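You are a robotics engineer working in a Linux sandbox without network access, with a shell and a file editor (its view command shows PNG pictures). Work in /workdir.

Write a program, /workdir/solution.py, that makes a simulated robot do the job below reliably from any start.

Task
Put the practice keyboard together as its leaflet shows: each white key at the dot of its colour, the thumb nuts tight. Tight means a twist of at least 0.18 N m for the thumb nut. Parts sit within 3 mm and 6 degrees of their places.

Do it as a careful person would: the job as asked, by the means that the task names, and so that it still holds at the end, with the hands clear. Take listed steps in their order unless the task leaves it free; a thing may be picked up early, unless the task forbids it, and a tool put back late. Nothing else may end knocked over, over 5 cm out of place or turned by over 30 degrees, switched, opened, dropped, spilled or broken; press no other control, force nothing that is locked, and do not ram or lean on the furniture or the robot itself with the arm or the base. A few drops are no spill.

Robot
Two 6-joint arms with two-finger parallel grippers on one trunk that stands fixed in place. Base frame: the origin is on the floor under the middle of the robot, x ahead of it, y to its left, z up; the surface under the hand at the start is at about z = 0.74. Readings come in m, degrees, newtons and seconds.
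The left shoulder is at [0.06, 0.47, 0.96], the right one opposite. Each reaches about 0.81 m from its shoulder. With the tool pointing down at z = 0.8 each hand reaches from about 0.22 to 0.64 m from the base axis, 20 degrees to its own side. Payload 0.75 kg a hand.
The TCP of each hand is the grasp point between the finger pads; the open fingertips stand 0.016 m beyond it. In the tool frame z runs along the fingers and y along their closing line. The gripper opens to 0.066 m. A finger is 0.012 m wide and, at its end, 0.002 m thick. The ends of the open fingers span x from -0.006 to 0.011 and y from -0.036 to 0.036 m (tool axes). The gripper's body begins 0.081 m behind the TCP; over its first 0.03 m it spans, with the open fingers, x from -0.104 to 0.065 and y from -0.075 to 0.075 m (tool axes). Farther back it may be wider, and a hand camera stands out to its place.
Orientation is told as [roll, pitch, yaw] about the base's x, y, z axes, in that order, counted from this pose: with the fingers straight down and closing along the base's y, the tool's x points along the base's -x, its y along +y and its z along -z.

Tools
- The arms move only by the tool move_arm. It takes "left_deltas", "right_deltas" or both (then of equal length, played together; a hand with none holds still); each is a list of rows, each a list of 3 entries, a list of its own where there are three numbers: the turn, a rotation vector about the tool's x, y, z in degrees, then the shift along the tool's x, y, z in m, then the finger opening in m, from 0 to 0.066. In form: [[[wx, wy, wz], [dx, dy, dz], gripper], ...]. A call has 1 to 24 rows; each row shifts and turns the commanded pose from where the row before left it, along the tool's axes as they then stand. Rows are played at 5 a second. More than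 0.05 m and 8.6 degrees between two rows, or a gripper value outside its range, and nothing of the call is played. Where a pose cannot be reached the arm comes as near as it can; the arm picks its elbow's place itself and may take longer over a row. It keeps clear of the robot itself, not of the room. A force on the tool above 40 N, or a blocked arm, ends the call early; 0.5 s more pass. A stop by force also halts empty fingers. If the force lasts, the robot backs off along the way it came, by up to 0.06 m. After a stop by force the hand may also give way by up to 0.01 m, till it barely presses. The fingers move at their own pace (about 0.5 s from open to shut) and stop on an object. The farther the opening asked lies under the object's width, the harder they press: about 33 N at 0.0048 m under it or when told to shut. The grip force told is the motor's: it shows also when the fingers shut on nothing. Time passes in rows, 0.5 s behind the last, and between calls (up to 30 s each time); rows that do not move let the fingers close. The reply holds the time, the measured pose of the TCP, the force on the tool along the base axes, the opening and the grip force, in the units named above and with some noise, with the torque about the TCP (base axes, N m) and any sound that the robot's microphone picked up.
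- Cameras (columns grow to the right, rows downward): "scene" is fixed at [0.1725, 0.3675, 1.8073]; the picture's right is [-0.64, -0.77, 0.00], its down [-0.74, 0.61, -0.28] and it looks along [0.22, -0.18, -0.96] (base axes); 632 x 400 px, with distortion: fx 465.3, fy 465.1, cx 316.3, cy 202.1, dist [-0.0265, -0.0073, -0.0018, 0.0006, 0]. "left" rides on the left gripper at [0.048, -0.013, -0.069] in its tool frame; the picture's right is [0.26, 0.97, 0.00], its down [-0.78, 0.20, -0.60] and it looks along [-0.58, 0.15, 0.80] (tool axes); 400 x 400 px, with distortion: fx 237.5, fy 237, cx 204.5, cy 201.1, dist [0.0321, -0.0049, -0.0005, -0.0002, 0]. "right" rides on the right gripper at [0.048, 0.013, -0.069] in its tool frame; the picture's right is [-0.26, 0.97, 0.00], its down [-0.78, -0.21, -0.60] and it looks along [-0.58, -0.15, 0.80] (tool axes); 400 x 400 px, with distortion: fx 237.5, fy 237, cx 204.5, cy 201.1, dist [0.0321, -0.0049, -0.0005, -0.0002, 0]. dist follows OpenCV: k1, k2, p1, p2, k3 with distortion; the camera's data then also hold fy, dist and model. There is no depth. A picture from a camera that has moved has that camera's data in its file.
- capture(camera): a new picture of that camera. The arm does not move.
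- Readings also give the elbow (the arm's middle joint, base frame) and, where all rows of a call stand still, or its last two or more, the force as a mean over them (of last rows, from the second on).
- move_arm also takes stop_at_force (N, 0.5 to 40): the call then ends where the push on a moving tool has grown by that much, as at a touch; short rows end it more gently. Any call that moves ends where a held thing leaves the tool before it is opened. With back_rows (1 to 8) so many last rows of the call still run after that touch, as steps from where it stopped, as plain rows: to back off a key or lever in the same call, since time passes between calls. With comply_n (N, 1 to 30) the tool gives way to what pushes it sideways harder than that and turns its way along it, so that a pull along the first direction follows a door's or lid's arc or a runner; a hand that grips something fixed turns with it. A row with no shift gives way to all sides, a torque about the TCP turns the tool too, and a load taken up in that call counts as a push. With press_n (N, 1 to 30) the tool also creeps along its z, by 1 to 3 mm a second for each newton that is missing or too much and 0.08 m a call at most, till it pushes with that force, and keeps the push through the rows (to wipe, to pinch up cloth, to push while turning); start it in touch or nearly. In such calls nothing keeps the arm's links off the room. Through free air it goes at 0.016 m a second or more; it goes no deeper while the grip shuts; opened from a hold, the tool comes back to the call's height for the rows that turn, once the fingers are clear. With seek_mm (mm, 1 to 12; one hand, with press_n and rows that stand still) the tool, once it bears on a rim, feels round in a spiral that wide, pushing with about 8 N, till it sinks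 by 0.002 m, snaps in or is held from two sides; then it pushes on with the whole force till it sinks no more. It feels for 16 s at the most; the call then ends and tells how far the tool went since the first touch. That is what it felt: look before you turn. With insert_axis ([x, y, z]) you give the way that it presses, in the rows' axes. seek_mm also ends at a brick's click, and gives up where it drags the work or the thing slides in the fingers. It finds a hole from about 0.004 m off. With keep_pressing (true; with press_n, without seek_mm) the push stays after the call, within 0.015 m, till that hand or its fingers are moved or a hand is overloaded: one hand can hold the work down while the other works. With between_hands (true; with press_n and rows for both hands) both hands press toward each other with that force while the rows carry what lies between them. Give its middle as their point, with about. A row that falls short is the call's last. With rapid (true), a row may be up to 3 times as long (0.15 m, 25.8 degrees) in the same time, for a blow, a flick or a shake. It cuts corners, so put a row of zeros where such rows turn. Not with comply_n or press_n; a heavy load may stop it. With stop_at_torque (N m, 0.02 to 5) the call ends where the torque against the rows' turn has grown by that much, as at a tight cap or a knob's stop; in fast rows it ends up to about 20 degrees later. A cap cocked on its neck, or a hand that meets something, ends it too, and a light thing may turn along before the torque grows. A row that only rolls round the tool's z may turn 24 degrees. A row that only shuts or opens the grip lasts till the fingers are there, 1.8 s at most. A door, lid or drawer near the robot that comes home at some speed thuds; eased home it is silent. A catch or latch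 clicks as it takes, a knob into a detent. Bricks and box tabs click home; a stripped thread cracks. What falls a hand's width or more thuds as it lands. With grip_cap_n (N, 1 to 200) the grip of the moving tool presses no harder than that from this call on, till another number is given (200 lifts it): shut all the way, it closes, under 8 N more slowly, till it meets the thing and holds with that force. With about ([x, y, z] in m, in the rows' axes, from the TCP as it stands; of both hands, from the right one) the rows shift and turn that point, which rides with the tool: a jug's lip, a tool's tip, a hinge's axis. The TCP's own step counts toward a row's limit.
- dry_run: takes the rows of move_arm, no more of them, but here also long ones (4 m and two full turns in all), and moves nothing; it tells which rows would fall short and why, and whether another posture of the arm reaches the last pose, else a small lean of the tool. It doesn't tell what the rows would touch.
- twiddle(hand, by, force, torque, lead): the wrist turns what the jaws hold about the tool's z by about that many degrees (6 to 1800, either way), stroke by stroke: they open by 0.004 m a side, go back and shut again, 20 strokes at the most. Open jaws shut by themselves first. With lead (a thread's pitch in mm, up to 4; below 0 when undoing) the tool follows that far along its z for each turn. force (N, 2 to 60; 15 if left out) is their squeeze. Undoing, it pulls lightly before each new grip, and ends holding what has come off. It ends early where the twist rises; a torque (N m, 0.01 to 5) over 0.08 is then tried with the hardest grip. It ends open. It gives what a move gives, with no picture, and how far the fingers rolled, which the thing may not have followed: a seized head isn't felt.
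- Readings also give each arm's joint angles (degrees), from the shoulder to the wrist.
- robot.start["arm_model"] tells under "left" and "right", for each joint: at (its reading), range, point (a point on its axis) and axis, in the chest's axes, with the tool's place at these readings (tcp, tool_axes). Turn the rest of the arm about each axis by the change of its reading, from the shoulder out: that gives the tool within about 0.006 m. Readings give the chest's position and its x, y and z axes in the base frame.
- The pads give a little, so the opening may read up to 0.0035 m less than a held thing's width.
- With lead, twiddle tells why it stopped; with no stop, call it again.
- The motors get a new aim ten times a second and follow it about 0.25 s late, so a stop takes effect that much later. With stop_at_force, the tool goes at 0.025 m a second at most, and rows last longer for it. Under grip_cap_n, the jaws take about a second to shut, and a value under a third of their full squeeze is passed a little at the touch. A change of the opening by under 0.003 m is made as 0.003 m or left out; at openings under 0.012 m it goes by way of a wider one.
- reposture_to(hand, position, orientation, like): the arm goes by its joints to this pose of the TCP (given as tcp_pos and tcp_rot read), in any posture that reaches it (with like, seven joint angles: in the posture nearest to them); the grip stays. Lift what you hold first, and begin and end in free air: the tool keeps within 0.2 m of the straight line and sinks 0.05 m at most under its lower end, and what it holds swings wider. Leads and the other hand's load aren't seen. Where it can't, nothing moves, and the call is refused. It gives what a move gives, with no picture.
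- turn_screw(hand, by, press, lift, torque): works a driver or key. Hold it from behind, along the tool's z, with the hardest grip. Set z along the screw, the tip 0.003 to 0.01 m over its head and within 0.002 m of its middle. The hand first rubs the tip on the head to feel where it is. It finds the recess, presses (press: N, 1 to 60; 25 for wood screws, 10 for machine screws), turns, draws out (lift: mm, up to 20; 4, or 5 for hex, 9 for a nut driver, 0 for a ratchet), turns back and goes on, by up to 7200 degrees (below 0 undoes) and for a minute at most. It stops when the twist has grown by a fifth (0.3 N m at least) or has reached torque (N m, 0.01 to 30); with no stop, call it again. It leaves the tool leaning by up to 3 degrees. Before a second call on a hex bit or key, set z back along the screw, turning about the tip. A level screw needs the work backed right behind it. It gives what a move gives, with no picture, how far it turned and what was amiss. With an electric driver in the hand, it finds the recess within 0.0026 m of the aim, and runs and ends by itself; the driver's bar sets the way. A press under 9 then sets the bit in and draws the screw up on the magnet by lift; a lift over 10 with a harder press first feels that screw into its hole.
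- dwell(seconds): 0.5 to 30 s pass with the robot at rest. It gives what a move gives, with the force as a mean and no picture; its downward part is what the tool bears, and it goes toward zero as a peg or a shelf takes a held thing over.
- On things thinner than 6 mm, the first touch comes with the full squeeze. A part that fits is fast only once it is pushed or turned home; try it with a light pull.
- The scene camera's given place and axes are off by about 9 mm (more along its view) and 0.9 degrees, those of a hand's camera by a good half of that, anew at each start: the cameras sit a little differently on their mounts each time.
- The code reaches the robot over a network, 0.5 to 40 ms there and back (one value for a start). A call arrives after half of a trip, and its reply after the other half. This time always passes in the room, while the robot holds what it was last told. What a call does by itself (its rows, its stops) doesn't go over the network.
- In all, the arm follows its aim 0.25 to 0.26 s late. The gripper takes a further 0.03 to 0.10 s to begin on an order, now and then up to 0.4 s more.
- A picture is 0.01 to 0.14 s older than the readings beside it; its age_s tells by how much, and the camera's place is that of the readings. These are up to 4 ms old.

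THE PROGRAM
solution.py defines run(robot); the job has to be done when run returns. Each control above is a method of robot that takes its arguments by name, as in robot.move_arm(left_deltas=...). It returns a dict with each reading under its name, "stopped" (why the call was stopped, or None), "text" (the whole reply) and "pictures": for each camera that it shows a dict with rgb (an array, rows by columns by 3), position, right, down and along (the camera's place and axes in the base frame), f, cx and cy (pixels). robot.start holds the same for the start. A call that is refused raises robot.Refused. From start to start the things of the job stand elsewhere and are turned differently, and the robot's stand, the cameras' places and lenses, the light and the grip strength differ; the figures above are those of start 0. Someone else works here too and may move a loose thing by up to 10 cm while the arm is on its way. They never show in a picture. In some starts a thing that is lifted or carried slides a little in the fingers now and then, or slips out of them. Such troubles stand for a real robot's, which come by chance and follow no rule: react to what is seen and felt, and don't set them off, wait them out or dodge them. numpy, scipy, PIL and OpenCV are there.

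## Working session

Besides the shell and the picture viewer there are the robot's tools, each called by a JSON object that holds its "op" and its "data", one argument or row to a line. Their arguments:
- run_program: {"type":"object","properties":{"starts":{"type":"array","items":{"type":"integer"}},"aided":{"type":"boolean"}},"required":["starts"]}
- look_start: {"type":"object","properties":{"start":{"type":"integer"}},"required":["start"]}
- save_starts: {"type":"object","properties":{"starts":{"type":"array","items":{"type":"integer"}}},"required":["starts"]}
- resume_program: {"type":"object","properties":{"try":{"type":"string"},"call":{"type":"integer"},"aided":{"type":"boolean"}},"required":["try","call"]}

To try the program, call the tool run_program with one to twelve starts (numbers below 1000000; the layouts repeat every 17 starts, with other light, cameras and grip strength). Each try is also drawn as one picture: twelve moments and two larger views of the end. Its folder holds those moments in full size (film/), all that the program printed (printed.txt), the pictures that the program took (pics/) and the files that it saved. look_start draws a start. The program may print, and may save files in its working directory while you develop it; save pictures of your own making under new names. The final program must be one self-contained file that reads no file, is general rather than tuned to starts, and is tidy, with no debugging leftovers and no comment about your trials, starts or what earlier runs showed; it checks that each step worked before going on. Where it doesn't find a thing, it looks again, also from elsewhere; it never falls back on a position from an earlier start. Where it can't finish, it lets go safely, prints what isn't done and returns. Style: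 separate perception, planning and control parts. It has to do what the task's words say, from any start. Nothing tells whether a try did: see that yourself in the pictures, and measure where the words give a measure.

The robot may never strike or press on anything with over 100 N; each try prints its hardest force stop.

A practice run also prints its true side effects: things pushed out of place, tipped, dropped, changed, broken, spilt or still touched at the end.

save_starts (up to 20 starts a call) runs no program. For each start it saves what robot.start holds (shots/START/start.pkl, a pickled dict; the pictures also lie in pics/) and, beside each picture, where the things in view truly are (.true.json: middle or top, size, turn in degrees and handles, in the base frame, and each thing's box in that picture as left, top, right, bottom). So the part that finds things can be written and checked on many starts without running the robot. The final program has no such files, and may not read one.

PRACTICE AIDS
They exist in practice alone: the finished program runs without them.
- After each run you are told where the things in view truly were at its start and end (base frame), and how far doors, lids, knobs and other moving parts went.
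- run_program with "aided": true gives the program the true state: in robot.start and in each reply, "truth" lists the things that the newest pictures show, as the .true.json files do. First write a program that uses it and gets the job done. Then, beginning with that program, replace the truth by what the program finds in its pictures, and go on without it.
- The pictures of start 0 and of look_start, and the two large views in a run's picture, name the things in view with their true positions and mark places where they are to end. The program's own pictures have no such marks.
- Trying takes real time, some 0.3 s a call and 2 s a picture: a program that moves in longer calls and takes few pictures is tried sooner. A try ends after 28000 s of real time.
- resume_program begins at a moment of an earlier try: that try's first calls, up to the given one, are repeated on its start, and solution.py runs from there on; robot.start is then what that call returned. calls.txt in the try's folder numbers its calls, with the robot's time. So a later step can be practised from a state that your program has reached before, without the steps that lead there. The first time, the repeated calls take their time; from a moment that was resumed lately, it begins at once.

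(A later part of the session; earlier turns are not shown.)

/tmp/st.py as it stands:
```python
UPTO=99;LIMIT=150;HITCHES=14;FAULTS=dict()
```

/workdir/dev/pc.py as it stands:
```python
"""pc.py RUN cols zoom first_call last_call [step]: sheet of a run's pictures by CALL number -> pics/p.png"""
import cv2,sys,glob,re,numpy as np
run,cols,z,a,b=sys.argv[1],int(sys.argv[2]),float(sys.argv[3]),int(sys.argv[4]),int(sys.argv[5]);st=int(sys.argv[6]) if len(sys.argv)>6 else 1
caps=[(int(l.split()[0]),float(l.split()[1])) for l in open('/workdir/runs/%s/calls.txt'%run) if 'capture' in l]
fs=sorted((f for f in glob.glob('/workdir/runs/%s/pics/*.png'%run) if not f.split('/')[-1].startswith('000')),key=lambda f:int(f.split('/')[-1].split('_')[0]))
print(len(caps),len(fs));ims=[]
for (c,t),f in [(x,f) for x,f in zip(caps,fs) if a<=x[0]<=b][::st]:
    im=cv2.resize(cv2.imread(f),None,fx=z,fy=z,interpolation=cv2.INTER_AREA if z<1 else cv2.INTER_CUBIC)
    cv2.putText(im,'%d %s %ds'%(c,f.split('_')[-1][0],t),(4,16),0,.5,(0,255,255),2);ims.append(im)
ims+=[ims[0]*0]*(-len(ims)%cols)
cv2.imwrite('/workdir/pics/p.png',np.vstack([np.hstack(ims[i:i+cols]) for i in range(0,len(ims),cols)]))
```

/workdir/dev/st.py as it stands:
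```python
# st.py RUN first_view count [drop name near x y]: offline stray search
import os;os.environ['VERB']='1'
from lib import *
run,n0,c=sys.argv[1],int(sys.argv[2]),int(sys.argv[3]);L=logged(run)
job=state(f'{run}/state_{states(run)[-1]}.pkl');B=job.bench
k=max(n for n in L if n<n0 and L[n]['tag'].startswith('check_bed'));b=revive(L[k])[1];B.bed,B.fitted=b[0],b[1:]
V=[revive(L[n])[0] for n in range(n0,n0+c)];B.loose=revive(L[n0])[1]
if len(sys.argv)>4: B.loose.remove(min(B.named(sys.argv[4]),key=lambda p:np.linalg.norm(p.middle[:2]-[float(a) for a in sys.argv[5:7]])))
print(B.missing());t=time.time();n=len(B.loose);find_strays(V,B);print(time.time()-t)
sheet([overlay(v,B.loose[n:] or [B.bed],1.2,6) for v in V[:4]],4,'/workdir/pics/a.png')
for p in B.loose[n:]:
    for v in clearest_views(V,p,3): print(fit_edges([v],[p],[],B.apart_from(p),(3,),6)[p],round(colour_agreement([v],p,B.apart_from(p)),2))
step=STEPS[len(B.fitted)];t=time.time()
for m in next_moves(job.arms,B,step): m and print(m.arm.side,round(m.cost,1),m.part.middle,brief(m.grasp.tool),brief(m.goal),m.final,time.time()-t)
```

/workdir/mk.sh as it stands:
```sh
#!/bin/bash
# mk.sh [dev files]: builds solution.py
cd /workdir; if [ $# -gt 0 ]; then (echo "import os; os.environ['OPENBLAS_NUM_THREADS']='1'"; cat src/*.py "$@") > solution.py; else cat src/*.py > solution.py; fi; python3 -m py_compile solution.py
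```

View /workdir/pics/p.png

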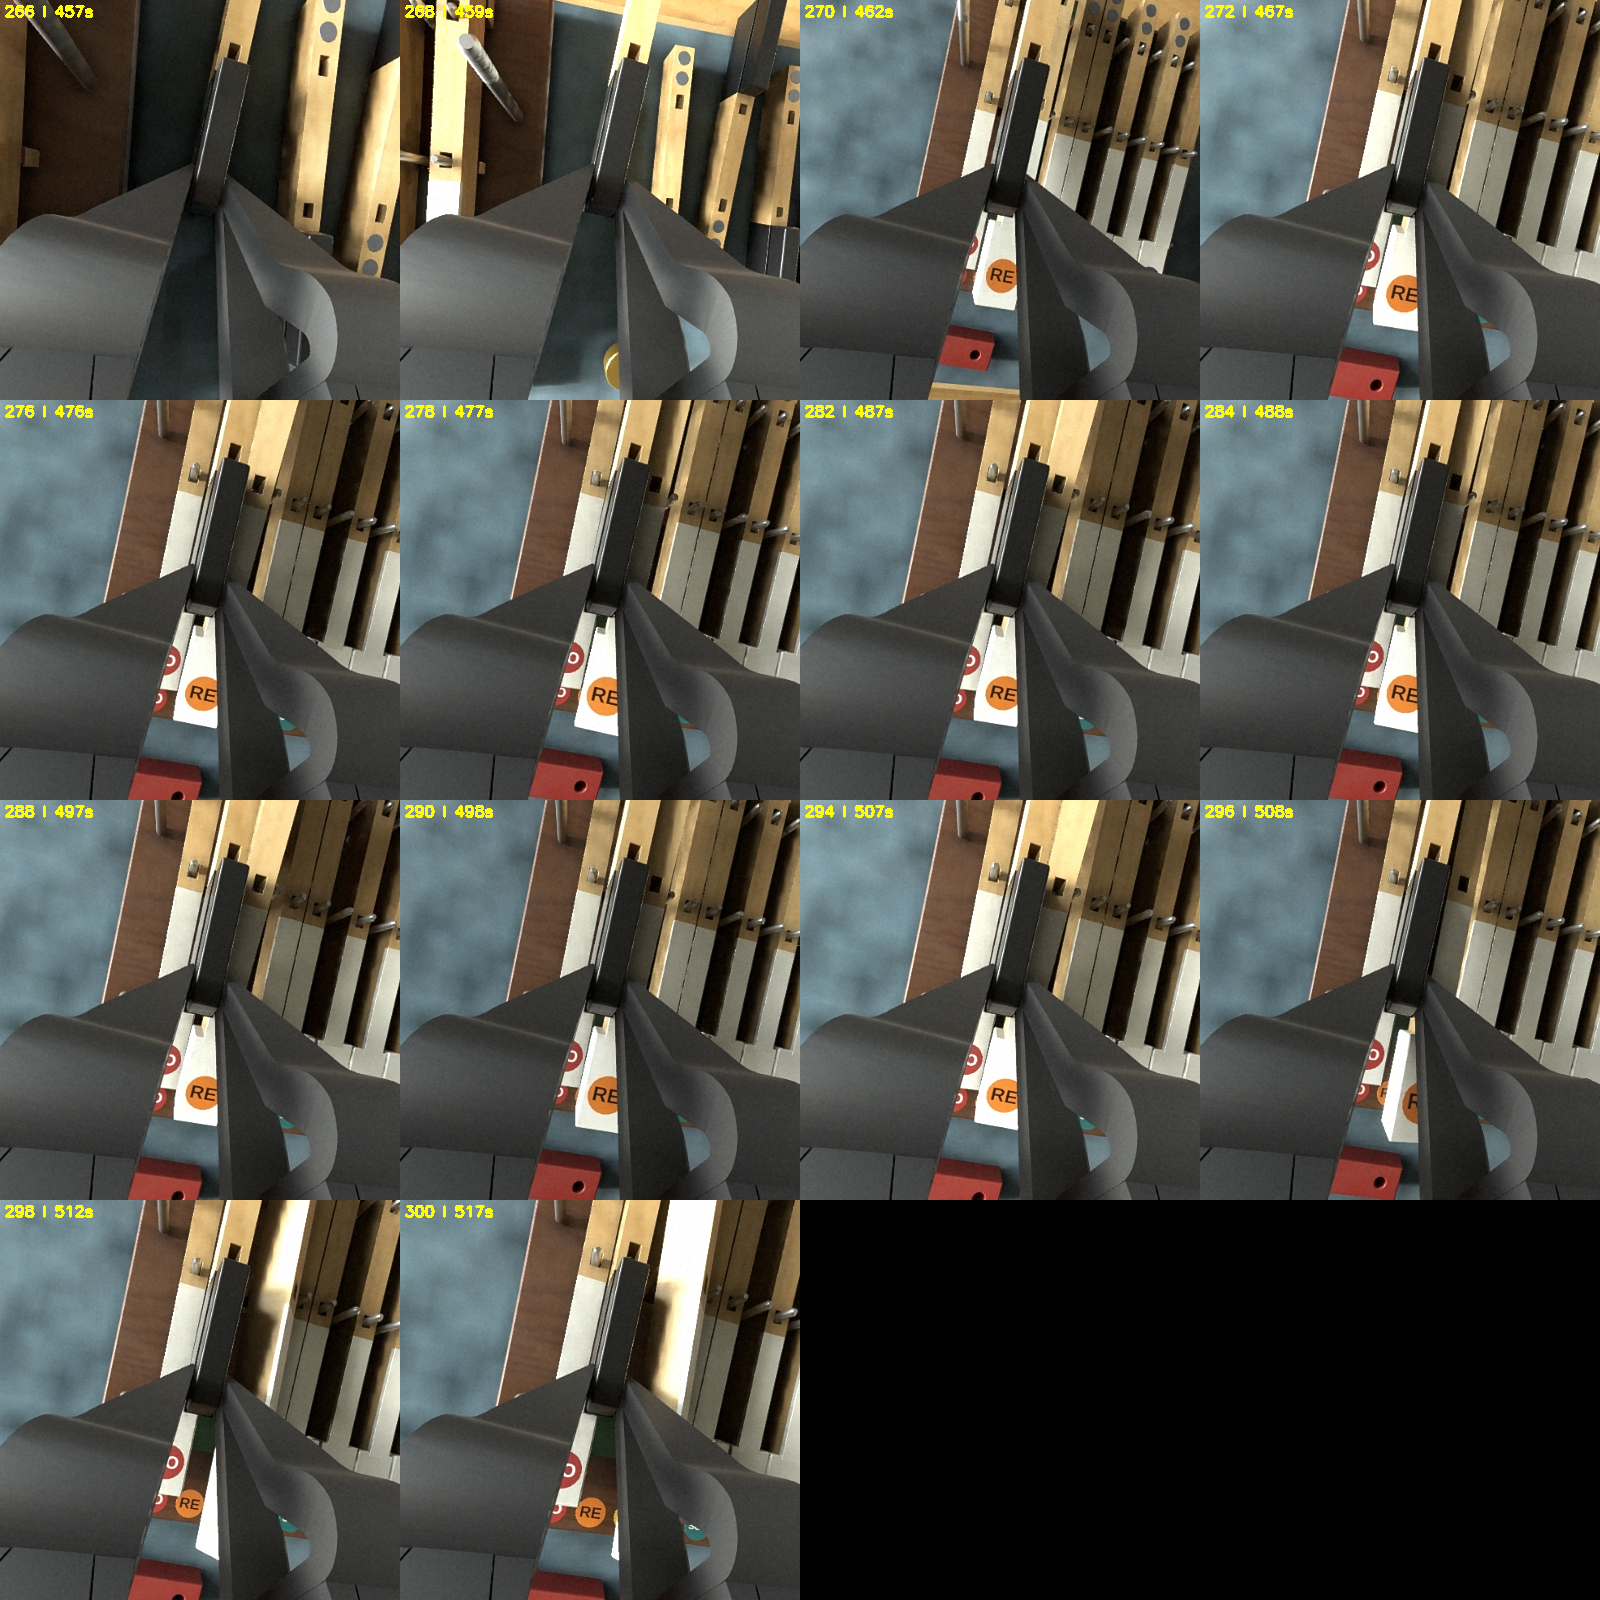

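```bash
cd /workdir; python3 dev/pc.py 049_start749 6 0.66 195 262
```

```text
292 292
```

View /workdir/pics/p.png

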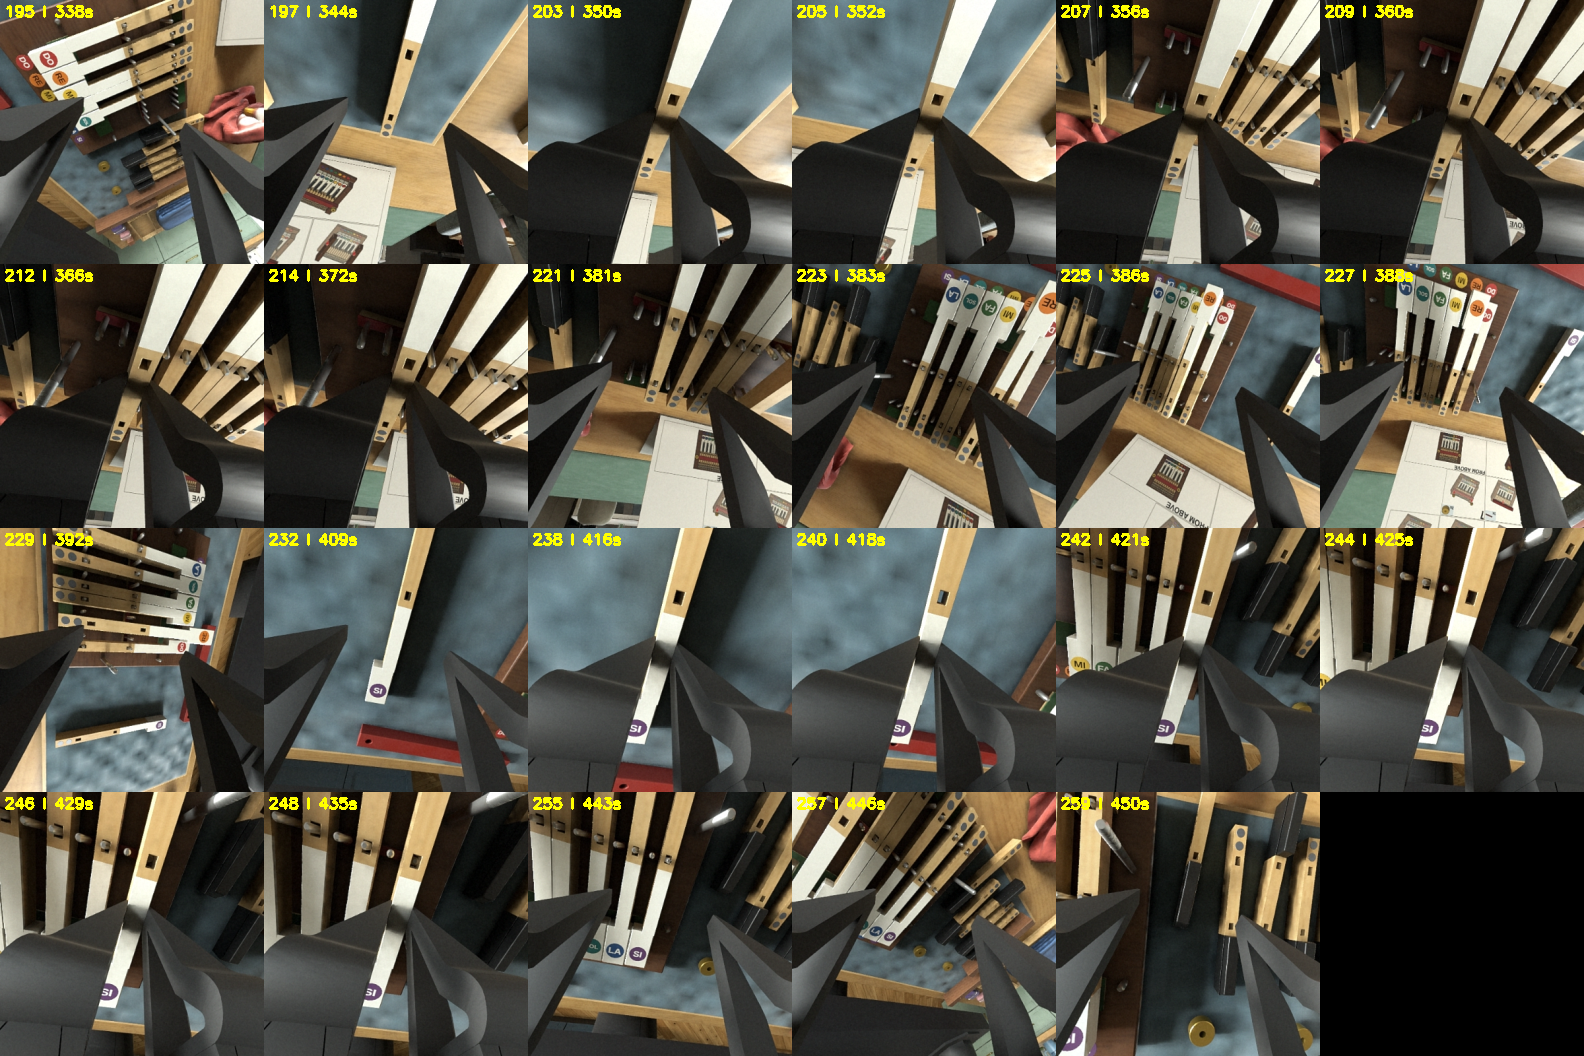

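```bash
cd /workdir; grep -n "def astray" -A32 src/45_find.py; sed -n 1,60p src/45_find.py; grep -n "^def \|^class " src/45_find.py src/40_fit.py
```

```text
410:def astray(views, bench):
411-    """The fitted parts that some views of the bed should show in their seats, but none does; the least seen first."""
412-    def presence(view, part):
413-        seen = Part(part.name, part.pose)
414-        rating = rate([view], seen, bench.apart_from(part), (7, 3), resting([seen], 1.0, 0.8, lift=1.5, tilt=0.5))
415-        return rating * (misfit(seen, part.pose) < 5)
416-
417-    ratings = {part: max((presence(view, part) for view in clearest_views(views, part, 3, least=0.4)), default=1.0)
418-               for part in bench.fitted}
419-    trace("astray?", len(views), [(part.name, round(float(value), 2)) for part, value in ratings.items() if value < 0.5])
420-    return sorted((part for part in ratings if ratings[part] < 0.3), key=ratings.get)
421-
422-
423-def in_seat(part, seat):
424-    """Whether a part is in a seat, the right way round; a nut only has to be on its thread."""
425-    lifts = np.arange(THREAD_LENGTH + 1) if part.kind == "nut" else [0]
426-    return any(misfit(part, seat @ shift(z=lift) @ turn) < 2.8 and np.abs((seat @ turn - part.pose)[:3, :3]).max() < 0.2
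427-               for turn in symmetries(part.name) for lift in lifts)

# ======================================================================
# Perception: finding the kit's things in pictures
# ======================================================================

# Patches (material, span in x, span in y) by which each kind of thing shows from above; "-" marks an absent material.
MARKS = {
    "bed": [[("felt", (-70, -50), (-76, 76)), ("felt", (97, 109), (-76, 76)), ("walnut", (-38, 0), (-90, 90)),
             ("walnut", (-96, -82), (-100, 100)), ("walnut", (-74, -58), (91, 104)),
             ("walnut", (-74, -58), (-104, -91)), ("-walnut", (-150, -134), (-100, 100))]],
    "key": [[("white", (70, 101), (-3, 3)), ("white", (30, 70), (-3, 3)), ("maple", (109, 140), (-3, 3)),
             ("maple", (140, 188), (-3, 3)), ("-white", (58, 100), (12, 15)), ("-white", (58, 100), (-15, -12))],
            [("white", (28, 40), (-4, 4)), ("white", (3, 28), (-4, 4)), ("maple", (50, 120), (-3, 3)),
             ("maple", (120, 205), (-3, 3)), ("-white", (5, 40), (17, 21)), ("-white", (5, 40), (-21, -17))]],
    "sharp": [[("black", (32, 52), (-3, 3)), ("black", (6, 32), (-3, 3)), ("maple", (64, 95), (-3, 3)),
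               ("maple", (95, 150), (-3, 3)), ("-white", (-20, -5), (-3, 3))]],
    "cheek": [[("walnut", (70, 140), (-9, 9)), ("walnut", (3, 70), (-9, 9)), ("walnut", (140, 207), (-9, 9)),
               ("-walnut", (-24, -12), (-9, 9)), ("-walnut", (222, 234), (-9, 9))]],
    "rail": [[("red", (74, 148), (-8, 8)), ("red", (3, 74), (-8, 8)), ("red", (148, 219), (-8, 8)),
              ("-red", (3, 219), (21, 25)), ("-red", (3, 219), (-25, -21))]],
    "nut": [[("brass", (-8, 8), (-8, 8)), ("-white", (-16, 16), (-16, 16)), ("-brass", (20, 26), (-16, 16)),
             ("-brass", (-26, -20), (-16, 16))]],
}
SURFACES = ("anything", "mat", "walnut", "maple", "white", "black", "felt", "red", "brass")
SURE, LOCKED = 0.68, 0.7
LIKELY = {"key": 0.47, "sharp": 0.5, "cheek": 0.6, "rail": 0.5, "nut": 0.57}
LIKELY_ASTRAY = {"key": 0.39, "sharp": 0.42, "cheek": 0.52, "rail": 0.42, "nut": 0.55}


def surface_odds(view):
    """For each pixel, how likely it shows each of SURFACES."""
    tints = tint(cv2.GaussianBlur(view.rgb * view.gain, (0, 0), 0.8))
    odds = [(1 + tint_misfit(tints, np.array(material), np.array(0.15)) / 8) ** -5.5
            / float(TINT_SPREAD[material].prod())
            for material in map(MATERIAL.get, SURFACES)]
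    return np.stack(odds, 2) / sum(odds)[:, :, None]


class TopView:
    """Pictures laid on a level plane: for each of SURFACES, how likely each cell shows it."""

    CELL, CORNER, CELLS = 2.0, np.array([120.0, -720.0]), (330, 760)

    def __init__(self, views, height, known=()):
        self.height = height
        cells = np.indices(self.CELLS).transpose(1, 2, 0) * self.CELL + self.CORNER
        points = np.dstack([cells, np.full(self.CELLS, height)])
        total, self.seen = np.zeros(self.CELLS + (len(SURFACES),), np.float32), np.zeros(self.CELLS, np.float32)
        for view in views:
            free = view.free.copy()
            for part in known:
                for low, high in zip(part.shape.low, part.shape.high):
                    view.blank(free, apply(part.pose, list(itertools.product(*zip(low, high)))), 1)
            pixels = view.project(points).astype(np.float32)
            steepness = np.maximum(unit(view.pose[:3, 3] - points)[..., 2] - 0.3, 0)
            weight = (cv2.remap(free, pixels, None, cv2.INTER_NEAREST) * steepness ** 8).astype(np.float32)
            total += weight[..., None] * cv2.remap(surface_odds(view), pixels, None, cv2.INTER_NEAREST)
            self.seen += weight
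        self.odds = dict(zip(SURFACES, (total / (self.seen[..., None] + 1e-12)).transpose(2, 0, 1).copy()))
        self.seen = self.seen > 1e-10
src/45_find.py:30:def surface_odds(view):
src/45_find.py:39:class TopView:
src/45_find.py:99:def pooled(supports):
src/45_find.py:104:def lock(view, bodies, doubt, attempts):
src/45_find.py:130:def find_bed(view, level):
src/45_find.py:141:def calibrate(views, landmarks, reach=3):
src/45_find.py:152:def colour_excess(views, bed):
src/45_find.py:163:def colour_agreement(views, part, others):
src/45_find.py:185:def white_surroundings(views, key, others):
src/45_find.py:198:def nut_likeness(view, nut):
src/45_find.py:213:def lying(shape, quarters):
src/45_find.py:219:def end_for_end(shape):
src/45_find.py:223:def clearest_views(views, part, count, least=0.12):
src/45_find.py:230:def rate(views, part, others, reaches, freedom):
src/45_find.py:246:def rate_along(views, part, others):
src/45_find.py:260:def turned_round(views, part, others):
src/45_find.py:280:def rate_aloft(view, part, tool):
src/45_find.py:292:def identify(views, names, frame, others):
src/45_find.py:319:def overlap(part, other):
src/45_find.py:325:def find_parts(views, bench):
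src/45_find.py:349:def likely_slides(view, things):
src/45_find.py:368:def follow_bed(view, bench):
src/45_find.py:386:def close_in(view, bench, load=()):
src/45_find.py:404:def misfit(part, seat):
src/45_find.py:410:def astray(views, bench):
src/45_find.py:423:def in_seat(part, seat):
src/40_fit.py:9:def tint(rgb):
src/40_fit.py:16:def expected_tint(material, shade):
src/40_fit.py:23:def tint_misfit(tints, material, shade):
src/40_fit.py:31:class View:
src/40_fit.py:101:def first_hits(view, bodies, pixels):
src/40_fit.py:116:class Edges:
src/40_fit.py:215:class Freedom:
src/40_fit.py:237:def slack(view, load=(), distance=1.2, angle=0.35):
src/40_fit.py:244:def resting(parts, distance, angle, lift=0.3, tilt=0.15):
src/40_fit.py:252:def in_hand(part, tool, looseness):
src/40_fit.py:265:class Calibration:
src/40_fit.py:292:def improve(outlines, freedoms, width):
src/40_fit.py:313:class Support(collections.namedtuple("Support", "share count crosswise")):
src/40_fit.py:321:def fit_edges(views, bodies, freedoms, others=(), reaches=(8, 3), spacing=5.0):
```

```bash
cd /workdir; sed -n 160,410p src/45_find.py
```

```text
    return np.exp(excess[0][0] + np.array([red, 0, blue]) - (red + blue) / 3)


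def colour_agreement(views, part, others):
    """How well the pictures' colours suit a part at its pose, from 0 to 1. Each of its materials counts alike."""
    shape, ring = part.shape, np.array([(math.cos(k * np.pi / 4), math.sin(k * np.pi / 4)) for k in range(8)])
    probes = []
    for low, high, material in zip(shape.low, shape.high, shape.material):
        across = 0.5 + ring * (0.1 if material == MATERIAL["hole"] else 0.38)
        probes += [low + (high - low) * (*place, z) for place in across for z in (0, 0.5, 1)]
    sums = np.zeros((2, len(MATERIAL)))
    for view in views:
        pixels = view.project(apply(part.pose, probes))
        _, shade, body, solid, face, material = first_hits(view, [part] + list(others), pixels)
        tints = tint(view.colours(pixels[None])[0])
        glare = (material == MATERIAL["brass"]) & (tints[:, 0] > 5.3)
        score = np.maximum(1 / (1 + (tint_misfit(tints, material, shade) / 7) ** 2), 0.7 * glare)
        facing = np.abs((view.rays(pixels) * part.pose[:3, face].T).sum(1))
        visible = view.shows(pixels) & (body == 0) & (solid == np.arange(len(probes)) // 24)
        weight = visible * np.interp(facing, (0.2, 0.7), (0, 1))
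        sums += [np.bincount(material, values, len(MATERIAL)) for values in (weight * score, weight)]
    scores, weights = sums / np.maximum(sums[1], 8 * len(views))
    return scores.sum() / max(weights.sum(), 1e-9)


def white_surroundings(views, key, others):
    """The share of white round a key's head: much of it means that the head is a piece of some larger white thing."""
    around_head = box_skin([*zip(key.shape.low[0] - 5, key.shape.high[0] + 5)], 5)
    found = []
    for view in views:
        pixels = view.project(apply(key.pose, around_head))
        beside = np.all([first_hits(view, [key] + others, pixels + aside)[2] < 0
                         for aside in ((2, 2), (2, -2), (-2, 2), (-2, -2))], 0)
        misfit = tint_misfit(tint(view.colours(pixels[None])[0]), np.array(MATERIAL["white"]), np.array(0.0))
        found += list(misfit[beside & view.shows(pixels)] < 7)
    return np.mean(found or [0.0])


def nut_likeness(view, nut):
    """Brass looks much like wood, but a nut stands out all round, and its top is plain. From 0 to 1."""
    ring = np.array([turn_z(angle * DEG)[:3, 0] for angle in range(0, 360, 15)])
    knurl = apply(nut.pose, np.vstack([13 * ring + UP * z for z in (4, 13.5)]))
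    rim = cv2.convexHull(np.float32(view.project(knurl)))[:, 0]
    across = rim.mean(0) + (rim - rim.mean(0))[:, None] * np.array([0.7, 0.8, 0.9, 1.2])[:, None]
    tints = tint(view.colours(across))[view.shows(across[:, 3]) > 0]
    contrasts = np.linalg.norm(tints[:, :3] - tints[:, 3:], axis=2).max(1)
    spokes = view.project(apply(nut.pose, ring[:, None] * np.arange(5.2, 11, 0.7)[:, None] + UP * NUT_HEIGHT))
    steps = np.ptp(tint(view.colours(spokes))[..., 0], axis=1)[view.shows(spokes[:, -1]) > 0]
    top_shows = len(steps) > 8 and unit(view.pose[:3, 3] - nut.middle) @ nut.pose[:3, 2] > 0.5
    return ((np.interp(np.median(contrasts), (0.25, 0.5), (0.4, 1)) if len(contrasts) > 6 else 1)
            * (np.interp(np.median(steps), (0.11, 0.2), (1, 0.62)) if top_shows else 1))


def lying(shape, quarters):
    """A part's pose over the level frame on which it lies, rolled about its length by so many quarter turns."""
    roll = turn_x(quarters * np.pi / 2) @ shift(z=-shape.high[0, 2] / 2)
    return shift(z=-apply(roll, shape.corners)[:, 2].min()) @ roll


def end_for_end(shape):
    return shift(shape.middle[0]) @ turn_z(np.pi) @ shift(-shape.middle[0])


def clearest_views(views, part, count, least=0.12):
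    """The views that show most of a part, and most steeply."""
    spine = apply(part.pose, part.shape.middle + np.linspace(-0.55, 0.55, 12)[:, None] * (part.shape.size[0], 0, 0))
    merits = [(view.shows(view.project(spine)) * unit(view.pose[:3, 3] - spine)[:, 2] ** 2).mean() for view in views]
    return [views[k] for k in np.argsort(merits)[::-1][:count] if merits[k] > least]


def rate(views, part, others, reaches, freedom):
    """Fits a part to pictures, and rates from 0 to 1 how well it then explains them."""
    places = [view.pose for view in views]
    near = [other for other in others if np.linalg.norm(other.middle - part.middle) < 190]
    freedoms = [freedom] + [Freedom([view], view.pose, (0.7, 0.7, 0.7, 0.15, 0.15, 0.15)) for view in views]
    support = fit_edges(views, [part], freedoms, near, reaches, spacing=3 if part.kind == "nut" else 6)[part]
    rating = support.rating * (1.0 if part.on_edge else math.sqrt(colour_agreement(views, part, near)))
    if part.kind == "key":
        rating *= 1 - white_surroundings(views, part, near)
    if part.kind == "nut":
        rating *= np.median([nut_likeness(view, part) for view in views])
    for view, place in zip(views, places):
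        view.pose = place
    return rating * (1.0 if part.pose[2, 2] > 0.8 else 0.93)


def rate_along(views, part, others):
    """Fits and rates a lying part; where that leaves a doubt, also from farther along its length."""
    start, rated = part.pose, []
    farther = [(along, (6, 3), 3) for along in (6, -6, 12, -12)]
    for along, reaches, doubt in [(0, (6, 3), 3), (0, (12, 6, 3), 12)] + farther:
        part.pose = start @ shift(along)
        freedom = resting([part], doubt, doubt / 2, lift=1.2, tilt=0.3)
        rated.append((rate(views, part, others, reaches, freedom), part.pose))
        if rated[-1][0] > SURE:
            break
    rating, part.pose = max(rated, key=lambda entry: entry[0])
    return rating


def turned_round(views, part, others):
    """Whether the views show a cheek block the other way round than believed. If so, corrects its pose.

    Either way round its long edges are alike, and so are its ends or else its holes; only both together tell.
    """
    def merit(view, turn):
        trial = Part(part.name, part.pose @ turn)
        freedom = Freedom([trial], trial.pose @ shift(*part.shape.middle), (3, 1, 1, 0.5, 0.7, 0.7))
        support = fit_edges([view], [trial], [freedom], others, (6, 3), spacing=3)[trial]
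        return support.crosswise * colour_agreement([view], trial, others)

    if part.kind != "cheek" or not views:
        return False
    turns = [np.eye(4), end_for_end(part.shape), shift(sum(CHEEK_HOLES)) @ turn_z(np.pi)]
    best = np.argmax(np.mean([[merit(view, turn) for turn in turns] for view in views], 0) + (0.04, 0, 0))
    trace("way round", best)
    part.pose = part.pose @ turns[best]
    return best > 0


def rate_aloft(view, part, tool):
    """Fits and rates a part that the other hand holds up; where that leaves a doubt, also from beside it."""
    start, rated = part.pose, []
    for along, aside in itertools.product((0, 6, -6), (0, 4, -4, 8, -8)):
        part.pose = start @ shift(along, aside)
        rated.append((rate([view], part, [], (8, 5, 3), Freedom([part], tool, (3, 3, 3, 0.8, 2, 0.8))), part.pose))
        if rated[-1][0] > SURE:
            break
    rating, part.pose = max(rated, key=lambda entry: entry[0])
    return rating


def identify(views, names, frame, others):
    """Which of these like things lies at a level frame, and how: flat, on its side or propped up. (rating, part)"""
    sample = Part("re" if names[0] in NOTES and len(names) > 1 else names[0], frame)
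    views, rated, middle = clearest_views(views, sample, 3), [(0.0, None)], shift(*sample.shape.middle)
    sides = {"nut": (2,), "cheek": (1,), "rail": (1,)}.get(sample.kind, (1, -1, 2))
    level = [shift(y=aside) for aside in (0, 4, -4)] + [lying(sample.shape, quarters) for quarters in sides]
    propped = [shift(z=4) @ middle @ turn_x(roll * DEG) @ inverse(middle)
               for roll in (0, 18, -18) if sample.kind != "nut"]
    for start, flat in [(start, True) for start in level] + [(start, False) for start in propped] if views else ():
        part = Part(sample.name, frame @ start)
        if rate(views, part, others, (9, 5), resting([part], 15, 6, *((1.5, 0.1) if flat else (9, 4)))) < 0.25:
            continue
        turns = [np.eye(4)] + [end_for_end(part.shape)] * (part.kind == "cheek")
        variants = [Part(name, part.pose @ turn) for name in names for turn in turns]
        variants.sort(key=lambda variant: -colour_agreement(views, variant, []))
        for variant in variants[:3 if quarter_turns(start) else 1]:
            if flat:
                lowered = Part(variant.name, shift(z=frame[2, 3] - variant.lowest) @ variant.pose)
                rated.append((rate(views, lowered, others, (5, 3), resting([lowered], 8, 4)), lowered))
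            freedom = resting([variant], 8, 4, *((3, 0.6) if flat else (6, 3)))
            rated.append((rate(views, variant, others, (5, 3), freedom) - 0.04, variant))
        if max(rating for rating, _ in rated) > SURE:
            break
    rating, part = max(rated, key=lambda entry: entry[0])
    return rate_along(views, part, others) if 0.3 < rating < SURE else rating, part


def overlap(part, other):
    """Whether two things would fill the same room."""
    spine = part.shape.middle * (1, 0, 0.7) + np.linspace(-0.45, 0.45, 20)[:, None] * (part.shape.size[0], 0, 0)
    return (other.shape.gaps(apply(inverse(other.pose) @ part.pose, spine)) < 1.5).mean() > 0.2


def find_parts(views, bench):
    """Adds to the bench those of its missing parts that the views show lying on the mat or the table."""
    top = TopView(views, bench.level + 16, bench.things) if bench.missing() else None
    for kind in ("key", "sharp", "cheek", "rail", "nut"):
        def wanted():
            return [name for name in bench.missing() if Part(name).kind == kind]

        matches = [match for marks in MARKS[kind] if wanted()
                   for match in top.match(marks, 2 * len(wanted()) + 3, bench.on_offer)]
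        doubtful = []
        for _, frame in sorted(matches, key=lambda match: -match[0]):
            if wanted():
                frame = shift(z=bench.floor(Part(wanted()[0], frame).middle)) @ frame
                if not any(overlap(Part(wanted()[0], frame), other) for other in bench.things):
                    rating, part = identify(views, list(dict.fromkeys(wanted())), frame, bench.things)
                    trace("find", kind, round(_, 2), round(rating, 2), part and part.name, part and brief(part.pose @ shift(*part.shape.middle)))
                    if rating > SURE:
                        bench.admit(part)
                    elif rating > LIKELY[kind]:
                        doubtful.append((rating, part))
        for _, part in sorted(doubtful, key=lambda entry: -entry[0]):
            bench.admit(part)


def likely_slides(view, things):
    """The slides over the table by which these things, moving together, would best explain a view's colours."""
    pixels = np.indices((32, 32)).reshape(2, -1).T / 32 * view.free.shape[::-1]
    distance, shade, *_, material = first_hits(view, things, pixels)
    surface = np.array([SURFACES.index(name) if name in SURFACES else 0 for name in LOOKS])[material]
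    keep = (surface > 0) & (shade < 0.5)
    points = view.pose[:3, 3] + view.rays(pixels)[keep] * distance[keep, None]
    odds, middle, found = surface_odds(view), shift(*things[0].middle), []
    offsets = box_skin(((-126, 126), (-126, 126), (0, 0)), 7)
    for angle in range(-35, 36, 5):
        turn = middle @ turn_z(angle * DEG) @ inverse(middle)
        spots = view.project(apply(turn, points) + offsets[:, None])
        shown = view.shows(spots)
        u, v = np.rint(spots).astype(int).transpose(2, 0, 1) * shown
        scores = np.where(shown, odds[v, u, surface[keep]], 0.35).sum(1)
        found.append((scores.max(), shift(*offsets[scores.argmax()]) @ turn))
    return [slide for _, slide in sorted(found, key=lambda entry: -entry[0])[:3]]


def follow_bed(view, bench):
    """Puts the bed, with all that is fitted on it, where a view shows it. Returns whether the view does."""
    things, told, found = [bench.bed] + bench.fitted, view.pose, []
    for slide in likely_slides(view, things) + [np.eye(4)]:
        view.pose = inverse(slide) @ told
        found.append((lock(view, things, 10, 4), told @ inverse(view.pose) @ bench.bed.pose))
        if found[-1][0] > LOCKED:
            break
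    (share, seen), view.pose = max(found, key=lambda entry: entry[0]), told
    if share < 0.53:
        return False
    slide = shift(*seen[:2, 3], bench.level) @ turn_z(heading(seen)) @ inverse(bench.bed.pose)
    for thing in things:
        thing.pose = rigid(slide @ thing.pose)
    fit_edges([view], things, [slack(view), bench.sliding([], 5)], spacing=7)
    return True


def close_in(view, bench, load=()):
    """Sets the place of a close view, with its hand's load, by the bed, which may have been nudged by some mm."""
    things, found = [bench.bed] + bench.fitted, []
    bodies = things + [view, *load]
    believed = [body.pose for body in bodies]
    for nudge in ((0, 0), (0, 7), (0, -7), (0, 13), (0, -13), (5, 3), (-5, -3), (5, -3), (-5, 3), (9, 6), (-9, -6)):
        slide = shift(*believed[0][:3, :2] @ nudge)
        for body, place in zip(bodies, believed):
            body.pose = slide @ place if body in things else place
        support = fit_edges([view], things, [slack(view, load), bench.sliding([], 1.5)], load, (12, 6, 3), 7)
        found.append((pooled(support.values()).share - np.hypot(*nudge) / 300, [body.pose for body in bodies]))
        trace("  nudge", nudge, round(found[-1][0], 2), (bodies[0].pose - believed[0])[:2, 3].round(1))
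        if found[-1][0] > 0.8:
            break
    for body, place in zip(bodies, max(found, key=lambda entry: entry[0])[1]):
        body.pose = place


def misfit(part, seat):
    """How far a part's middle is from where it would be in a seat. The play of a hole along the part counts less."""
    middle = shift(*part.shape.middle)
    return np.linalg.norm((inverse(seat @ middle) @ part.pose @ middle)[:3, 3] * (0.6, 1, 1))


def astray(views, bench):
```

```bash
cd /workdir; sed -n 28,114p src/40_fit.py; cat dev/full.sh; cat dev/x8.py; cat runs/049_start749/pics/*223*json 2>/dev/null | head -30; ls runs/049_start749/pics | sed -n 170,200p
```

```text
    return (excess[..., 0] / spread[..., 0]) ** 2 + ((chroma / spread[..., 1:]) ** 2).sum(-1)


class View:
    """One picture, the place of its camera and the pixels that the fingers leave free."""

    def __init__(self, picture, kinematics, joints, gain):
        self.rgb, self.gain = np.ascontiguousarray(picture["rgb"], np.uint8), gain
        self.kinematics, self.joints = kinematics, joints
        self.focal = np.array([picture["f"], picture.get("fy", picture["f"])], float)
        self.centre = np.array([picture["cx"], picture["cy"]], float)
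        self.distortion = np.array(picture.get("dist", np.zeros(5)), float)
        self.pose = kinematics.camera(joints)
        self.free = np.ones(self.rgb.shape[:2], np.uint8)

    @staticmethod
    def told_pose(picture):
        axes = np.column_stack([picture["right"], picture["down"], picture["along"]])
        return pose(Rotation.from_matrix(axes).as_matrix(), 1000 * np.asarray(picture["position"]))

    def project(self, points):
        local = apply(inverse(self.pose), points)
        depth = np.maximum(local[..., 2], 1e-3 + np.hypot(local[..., 0], local[..., 1]) / 6)
        x, y = local[..., 0] / depth, local[..., 1] / depth
        k1, k2, p1, p2, _ = self.distortion
        r2 = np.minimum(x * x + y * y, 2.0)
        gain = 1 + k1 * r2 + k2 * r2 * r2
        bent = [x * gain + 2 * p1 * x * y + p2 * (r2 + 2 * x * x), y * gain + p1 * (r2 + 2 * y * y) + 2 * p2 * x * y]
        return np.stack(bent, -1) * self.focal + self.centre

    def rays(self, pixels):
        flat = (np.asarray(pixels, float).reshape(-1, 1, 2) - self.centre) / self.focal
        flat = cv2.undistortPoints(flat, np.eye(3), self.distortion)[:, 0]
        return unit(np.c_[flat, np.ones(len(flat))]) @ self.pose[:3, :3].T

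    def shows(self, pixels):
        height, width = self.free.shape
        u, v = np.rint(pixels[..., 0]).astype(int), np.rint(pixels[..., 1]).astype(int)
        inside = (u > 1) & (v > 1) & (u < width - 2) & (v < height - 2)
        return inside & (self.free[np.clip(v, 0, height - 1), np.clip(u, 0, width - 1)] > 0)

    def colours(self, pixels):
        """Colours at a two-dimensional array of pixel places."""
        found = cv2.remap(self.rgb, pixels.astype(np.float32), None, cv2.INTER_LINEAR, borderMode=cv2.BORDER_REPLICATE)
        return found * self.gain

    def blank(self, mask, points, border):
        """Clears, in a mask of this picture, whatever the hull of these points covers."""
        points = points[apply(inverse(self.pose), points)[:, 2] > 1]
        if len(points) > 2:
            hull = cv2.convexHull(np.rint(self.project(points)).astype(np.int32))
            cv2.fillConvexPoly(mask, hull, 0)
            cv2.polylines(mask, [hull], True, 0, 2 * border + 1)

    def hide_fingers(self, opening, border=4):
        tool = self.pose @ inverse(self.kinematics.mount)
        self.free[:] = 1
        for side, span in itertools.product((-1, 1), ((15, 0), (0, -48), (-48, -80))):
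            corners = np.array([c for z in np.linspace(*span, 16)
                                for c in itertools.product(*finger_slice(z, opening, side))])
            inner = np.abs(corners[:, 1]) < opening / 2 + 2
            corners[:, 1] += side * inner * np.maximum(5 - corners[:, 2], 0) * np.where(corners[:, 0] > 0, 0.13, 0.04)
            self.blank(self.free, apply(tool, corners), border)

    def finger_colour(self):
        """The grey fingers' colour, relative to its green: the camera's colour cast."""
        self.hide_fingers(WIDE_OPEN, 0)
        inside = cv2.erode(1 - self.free, np.ones((15, 15), np.uint8)) > 0
        colours = cv2.blur(self.rgb.astype(np.float32), (5, 5))[inside] + 0.5
        colours = colours[colours[:, 1] <= np.percentile(colours[:, 1], 75)]
        return np.median(colours / colours[:, 1:2], 0)


def first_hits(view, bodies, pixels):
    """What should be seen at these pixels: distance, shade, body (-1 for none), solid, face and material."""
    rays = view.rays(pixels)
    distance, shade = np.full(len(rays), np.inf), np.zeros(len(rays))
    found = np.tile([-1, -1, -1, MATERIAL["anything"]], (len(rays), 1))
    for index, body in enumerate(bodies):
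        reach, solid, face = body.shape.cast(apply(inverse(body.pose), view.pose[:3, 3]), rays @ body.pose[:3, :3])
        nearer = reach < distance
        if nearer.any():
            solid, face = solid[nearer], face[nearer]
            distance[nearer], shade[nearer] = reach[nearer], 1 - np.abs(body.pose[2, face])
            found[nearer] = np.c_[np.full(len(solid), index), solid, face, body.shape.material[solid]]
    return (distance, shade, *found.T)

#!/bin/bash
# full.sh UPTO LIMIT_MINUTES [HITCHES] [FAULTS]: builds solution.py with the harness for whole tries
cd /workdir; echo "UPTO=$1;LIMIT=$2;HITCHES=${3:-4};FAULTS=${4:-dict()}" > /tmp/st.py && ./mk.sh dev/h.py /tmp/st.py; date
247_left.png
255_left.json
255_left.png
257_left.json
257_left.png
259_left.json
259_left.png
261_left.json
261_left.png
263_left.json
263_left.png
267_left.json
267_left.png
273_left.json
273_left.png
275_left.json
275_left.png
277_left.json
277_left.png
279_left.json
279_left.png
282_left.json
282_left.png
284_left.json
284_left.png
291_left.json
291_left.png
293_left.json
293_left.png
295_left.json
295_left.png
```

```bash
cd /workdir; dev/full.sh 7 15 6; python3 dev/pc.py 049_start751 8 0.5 64 290
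```

```text
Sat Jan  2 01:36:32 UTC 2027
277 277
```

View /workdir/pics/p.png

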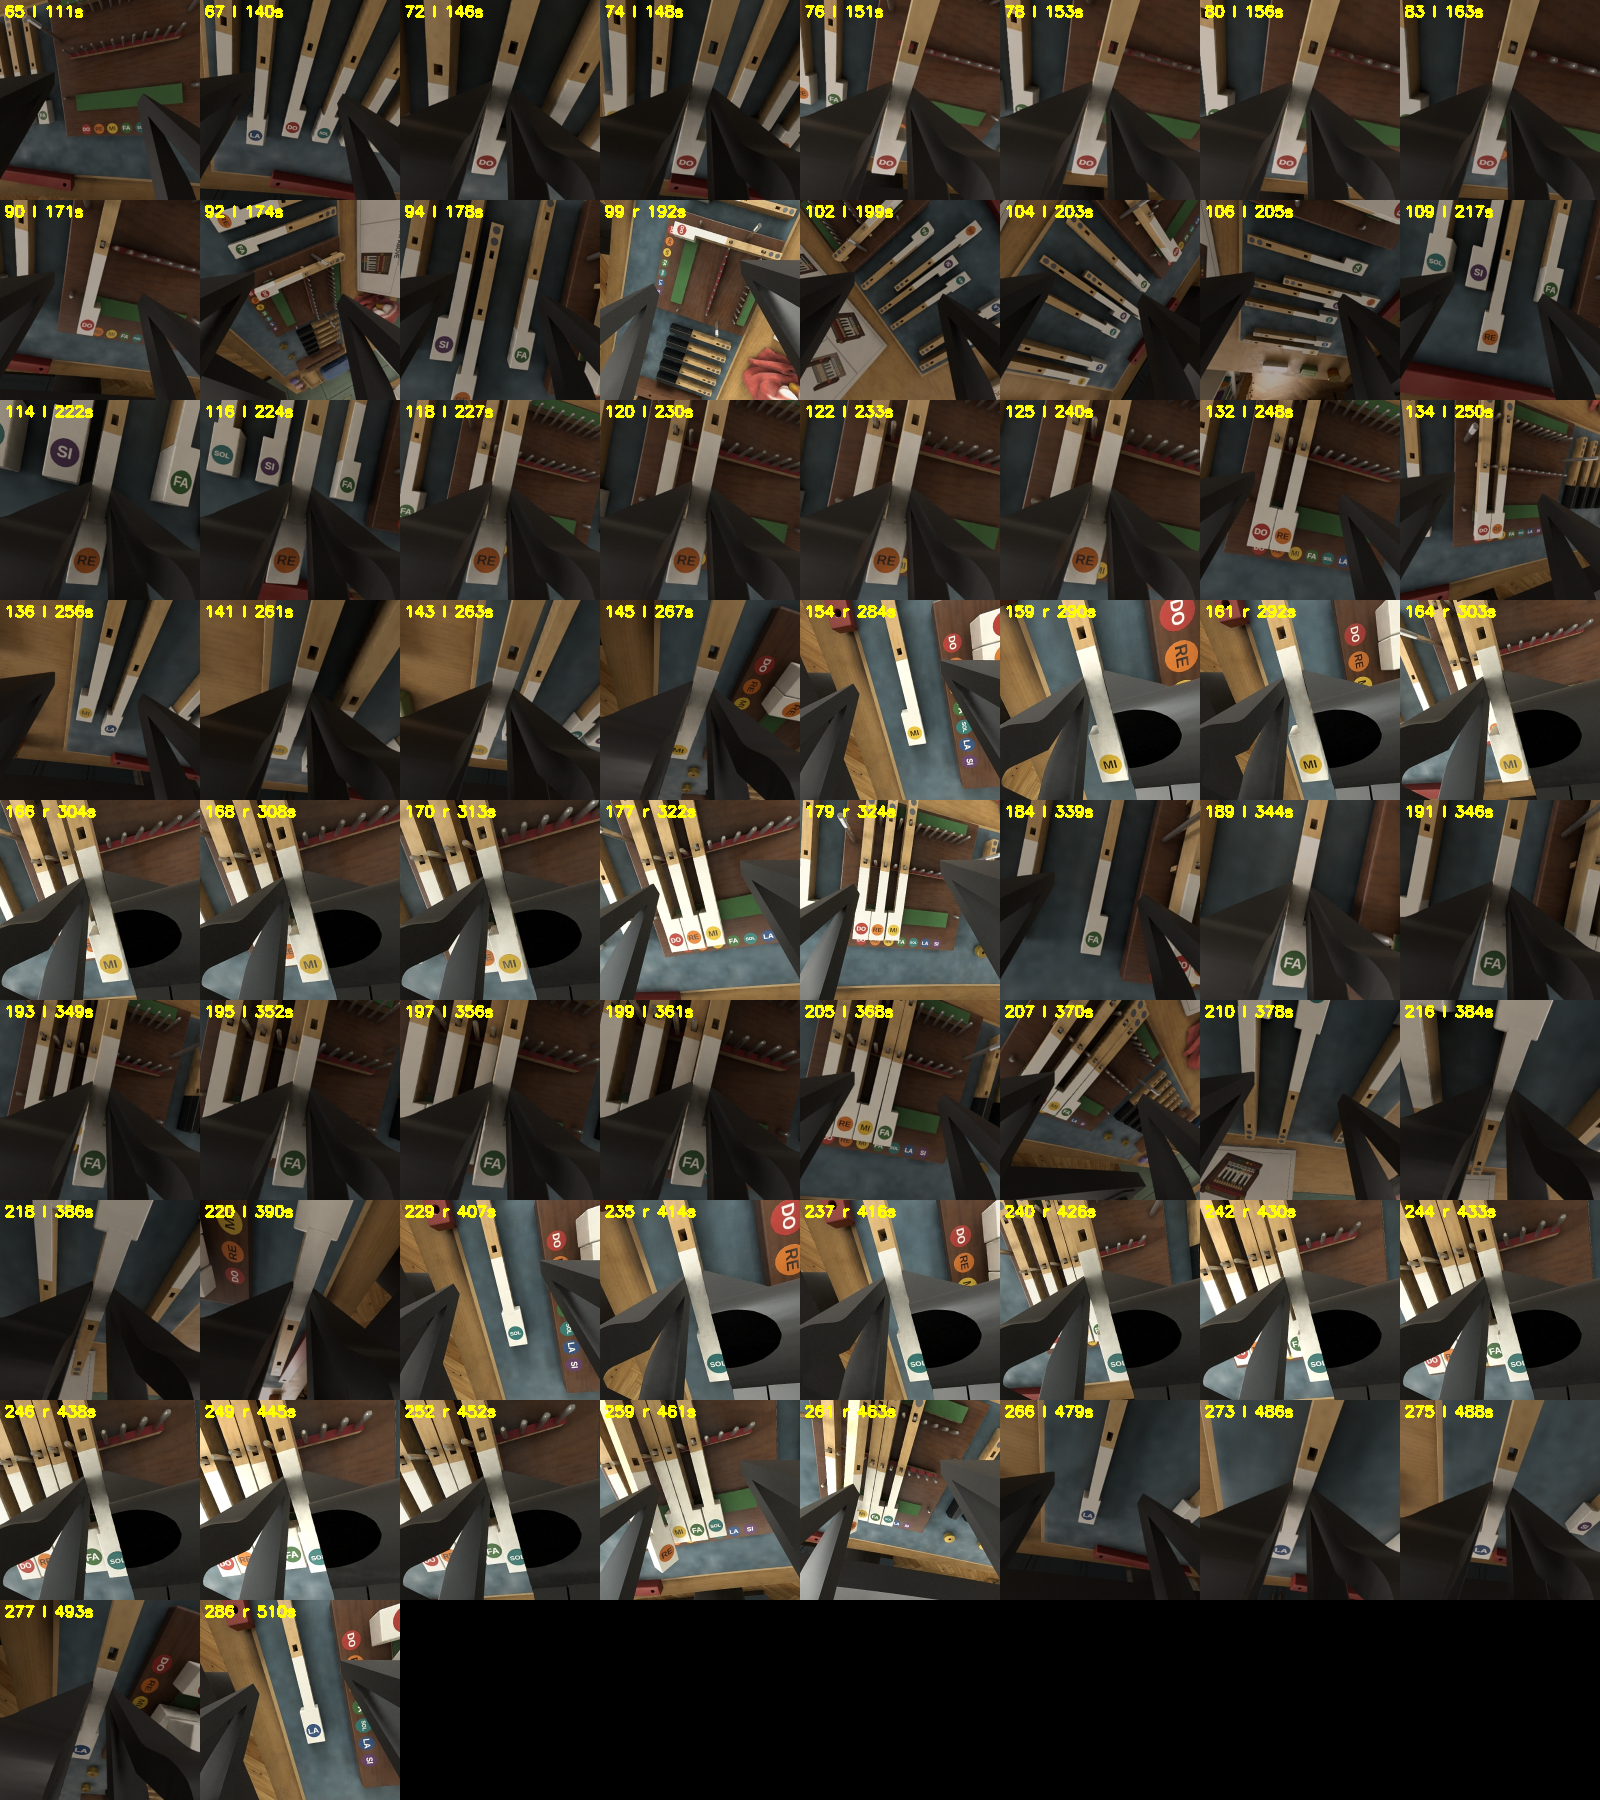

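{"op": "resume_program", "data": {
  "try": "049_start749",
  "call": 0,
  "aided": false
}}

```text
refused: call: 1 to 705 in that try
```

```bash
cd /workdir; dev/full.sh 8 20 5
```

```text
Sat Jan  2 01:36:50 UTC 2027
```

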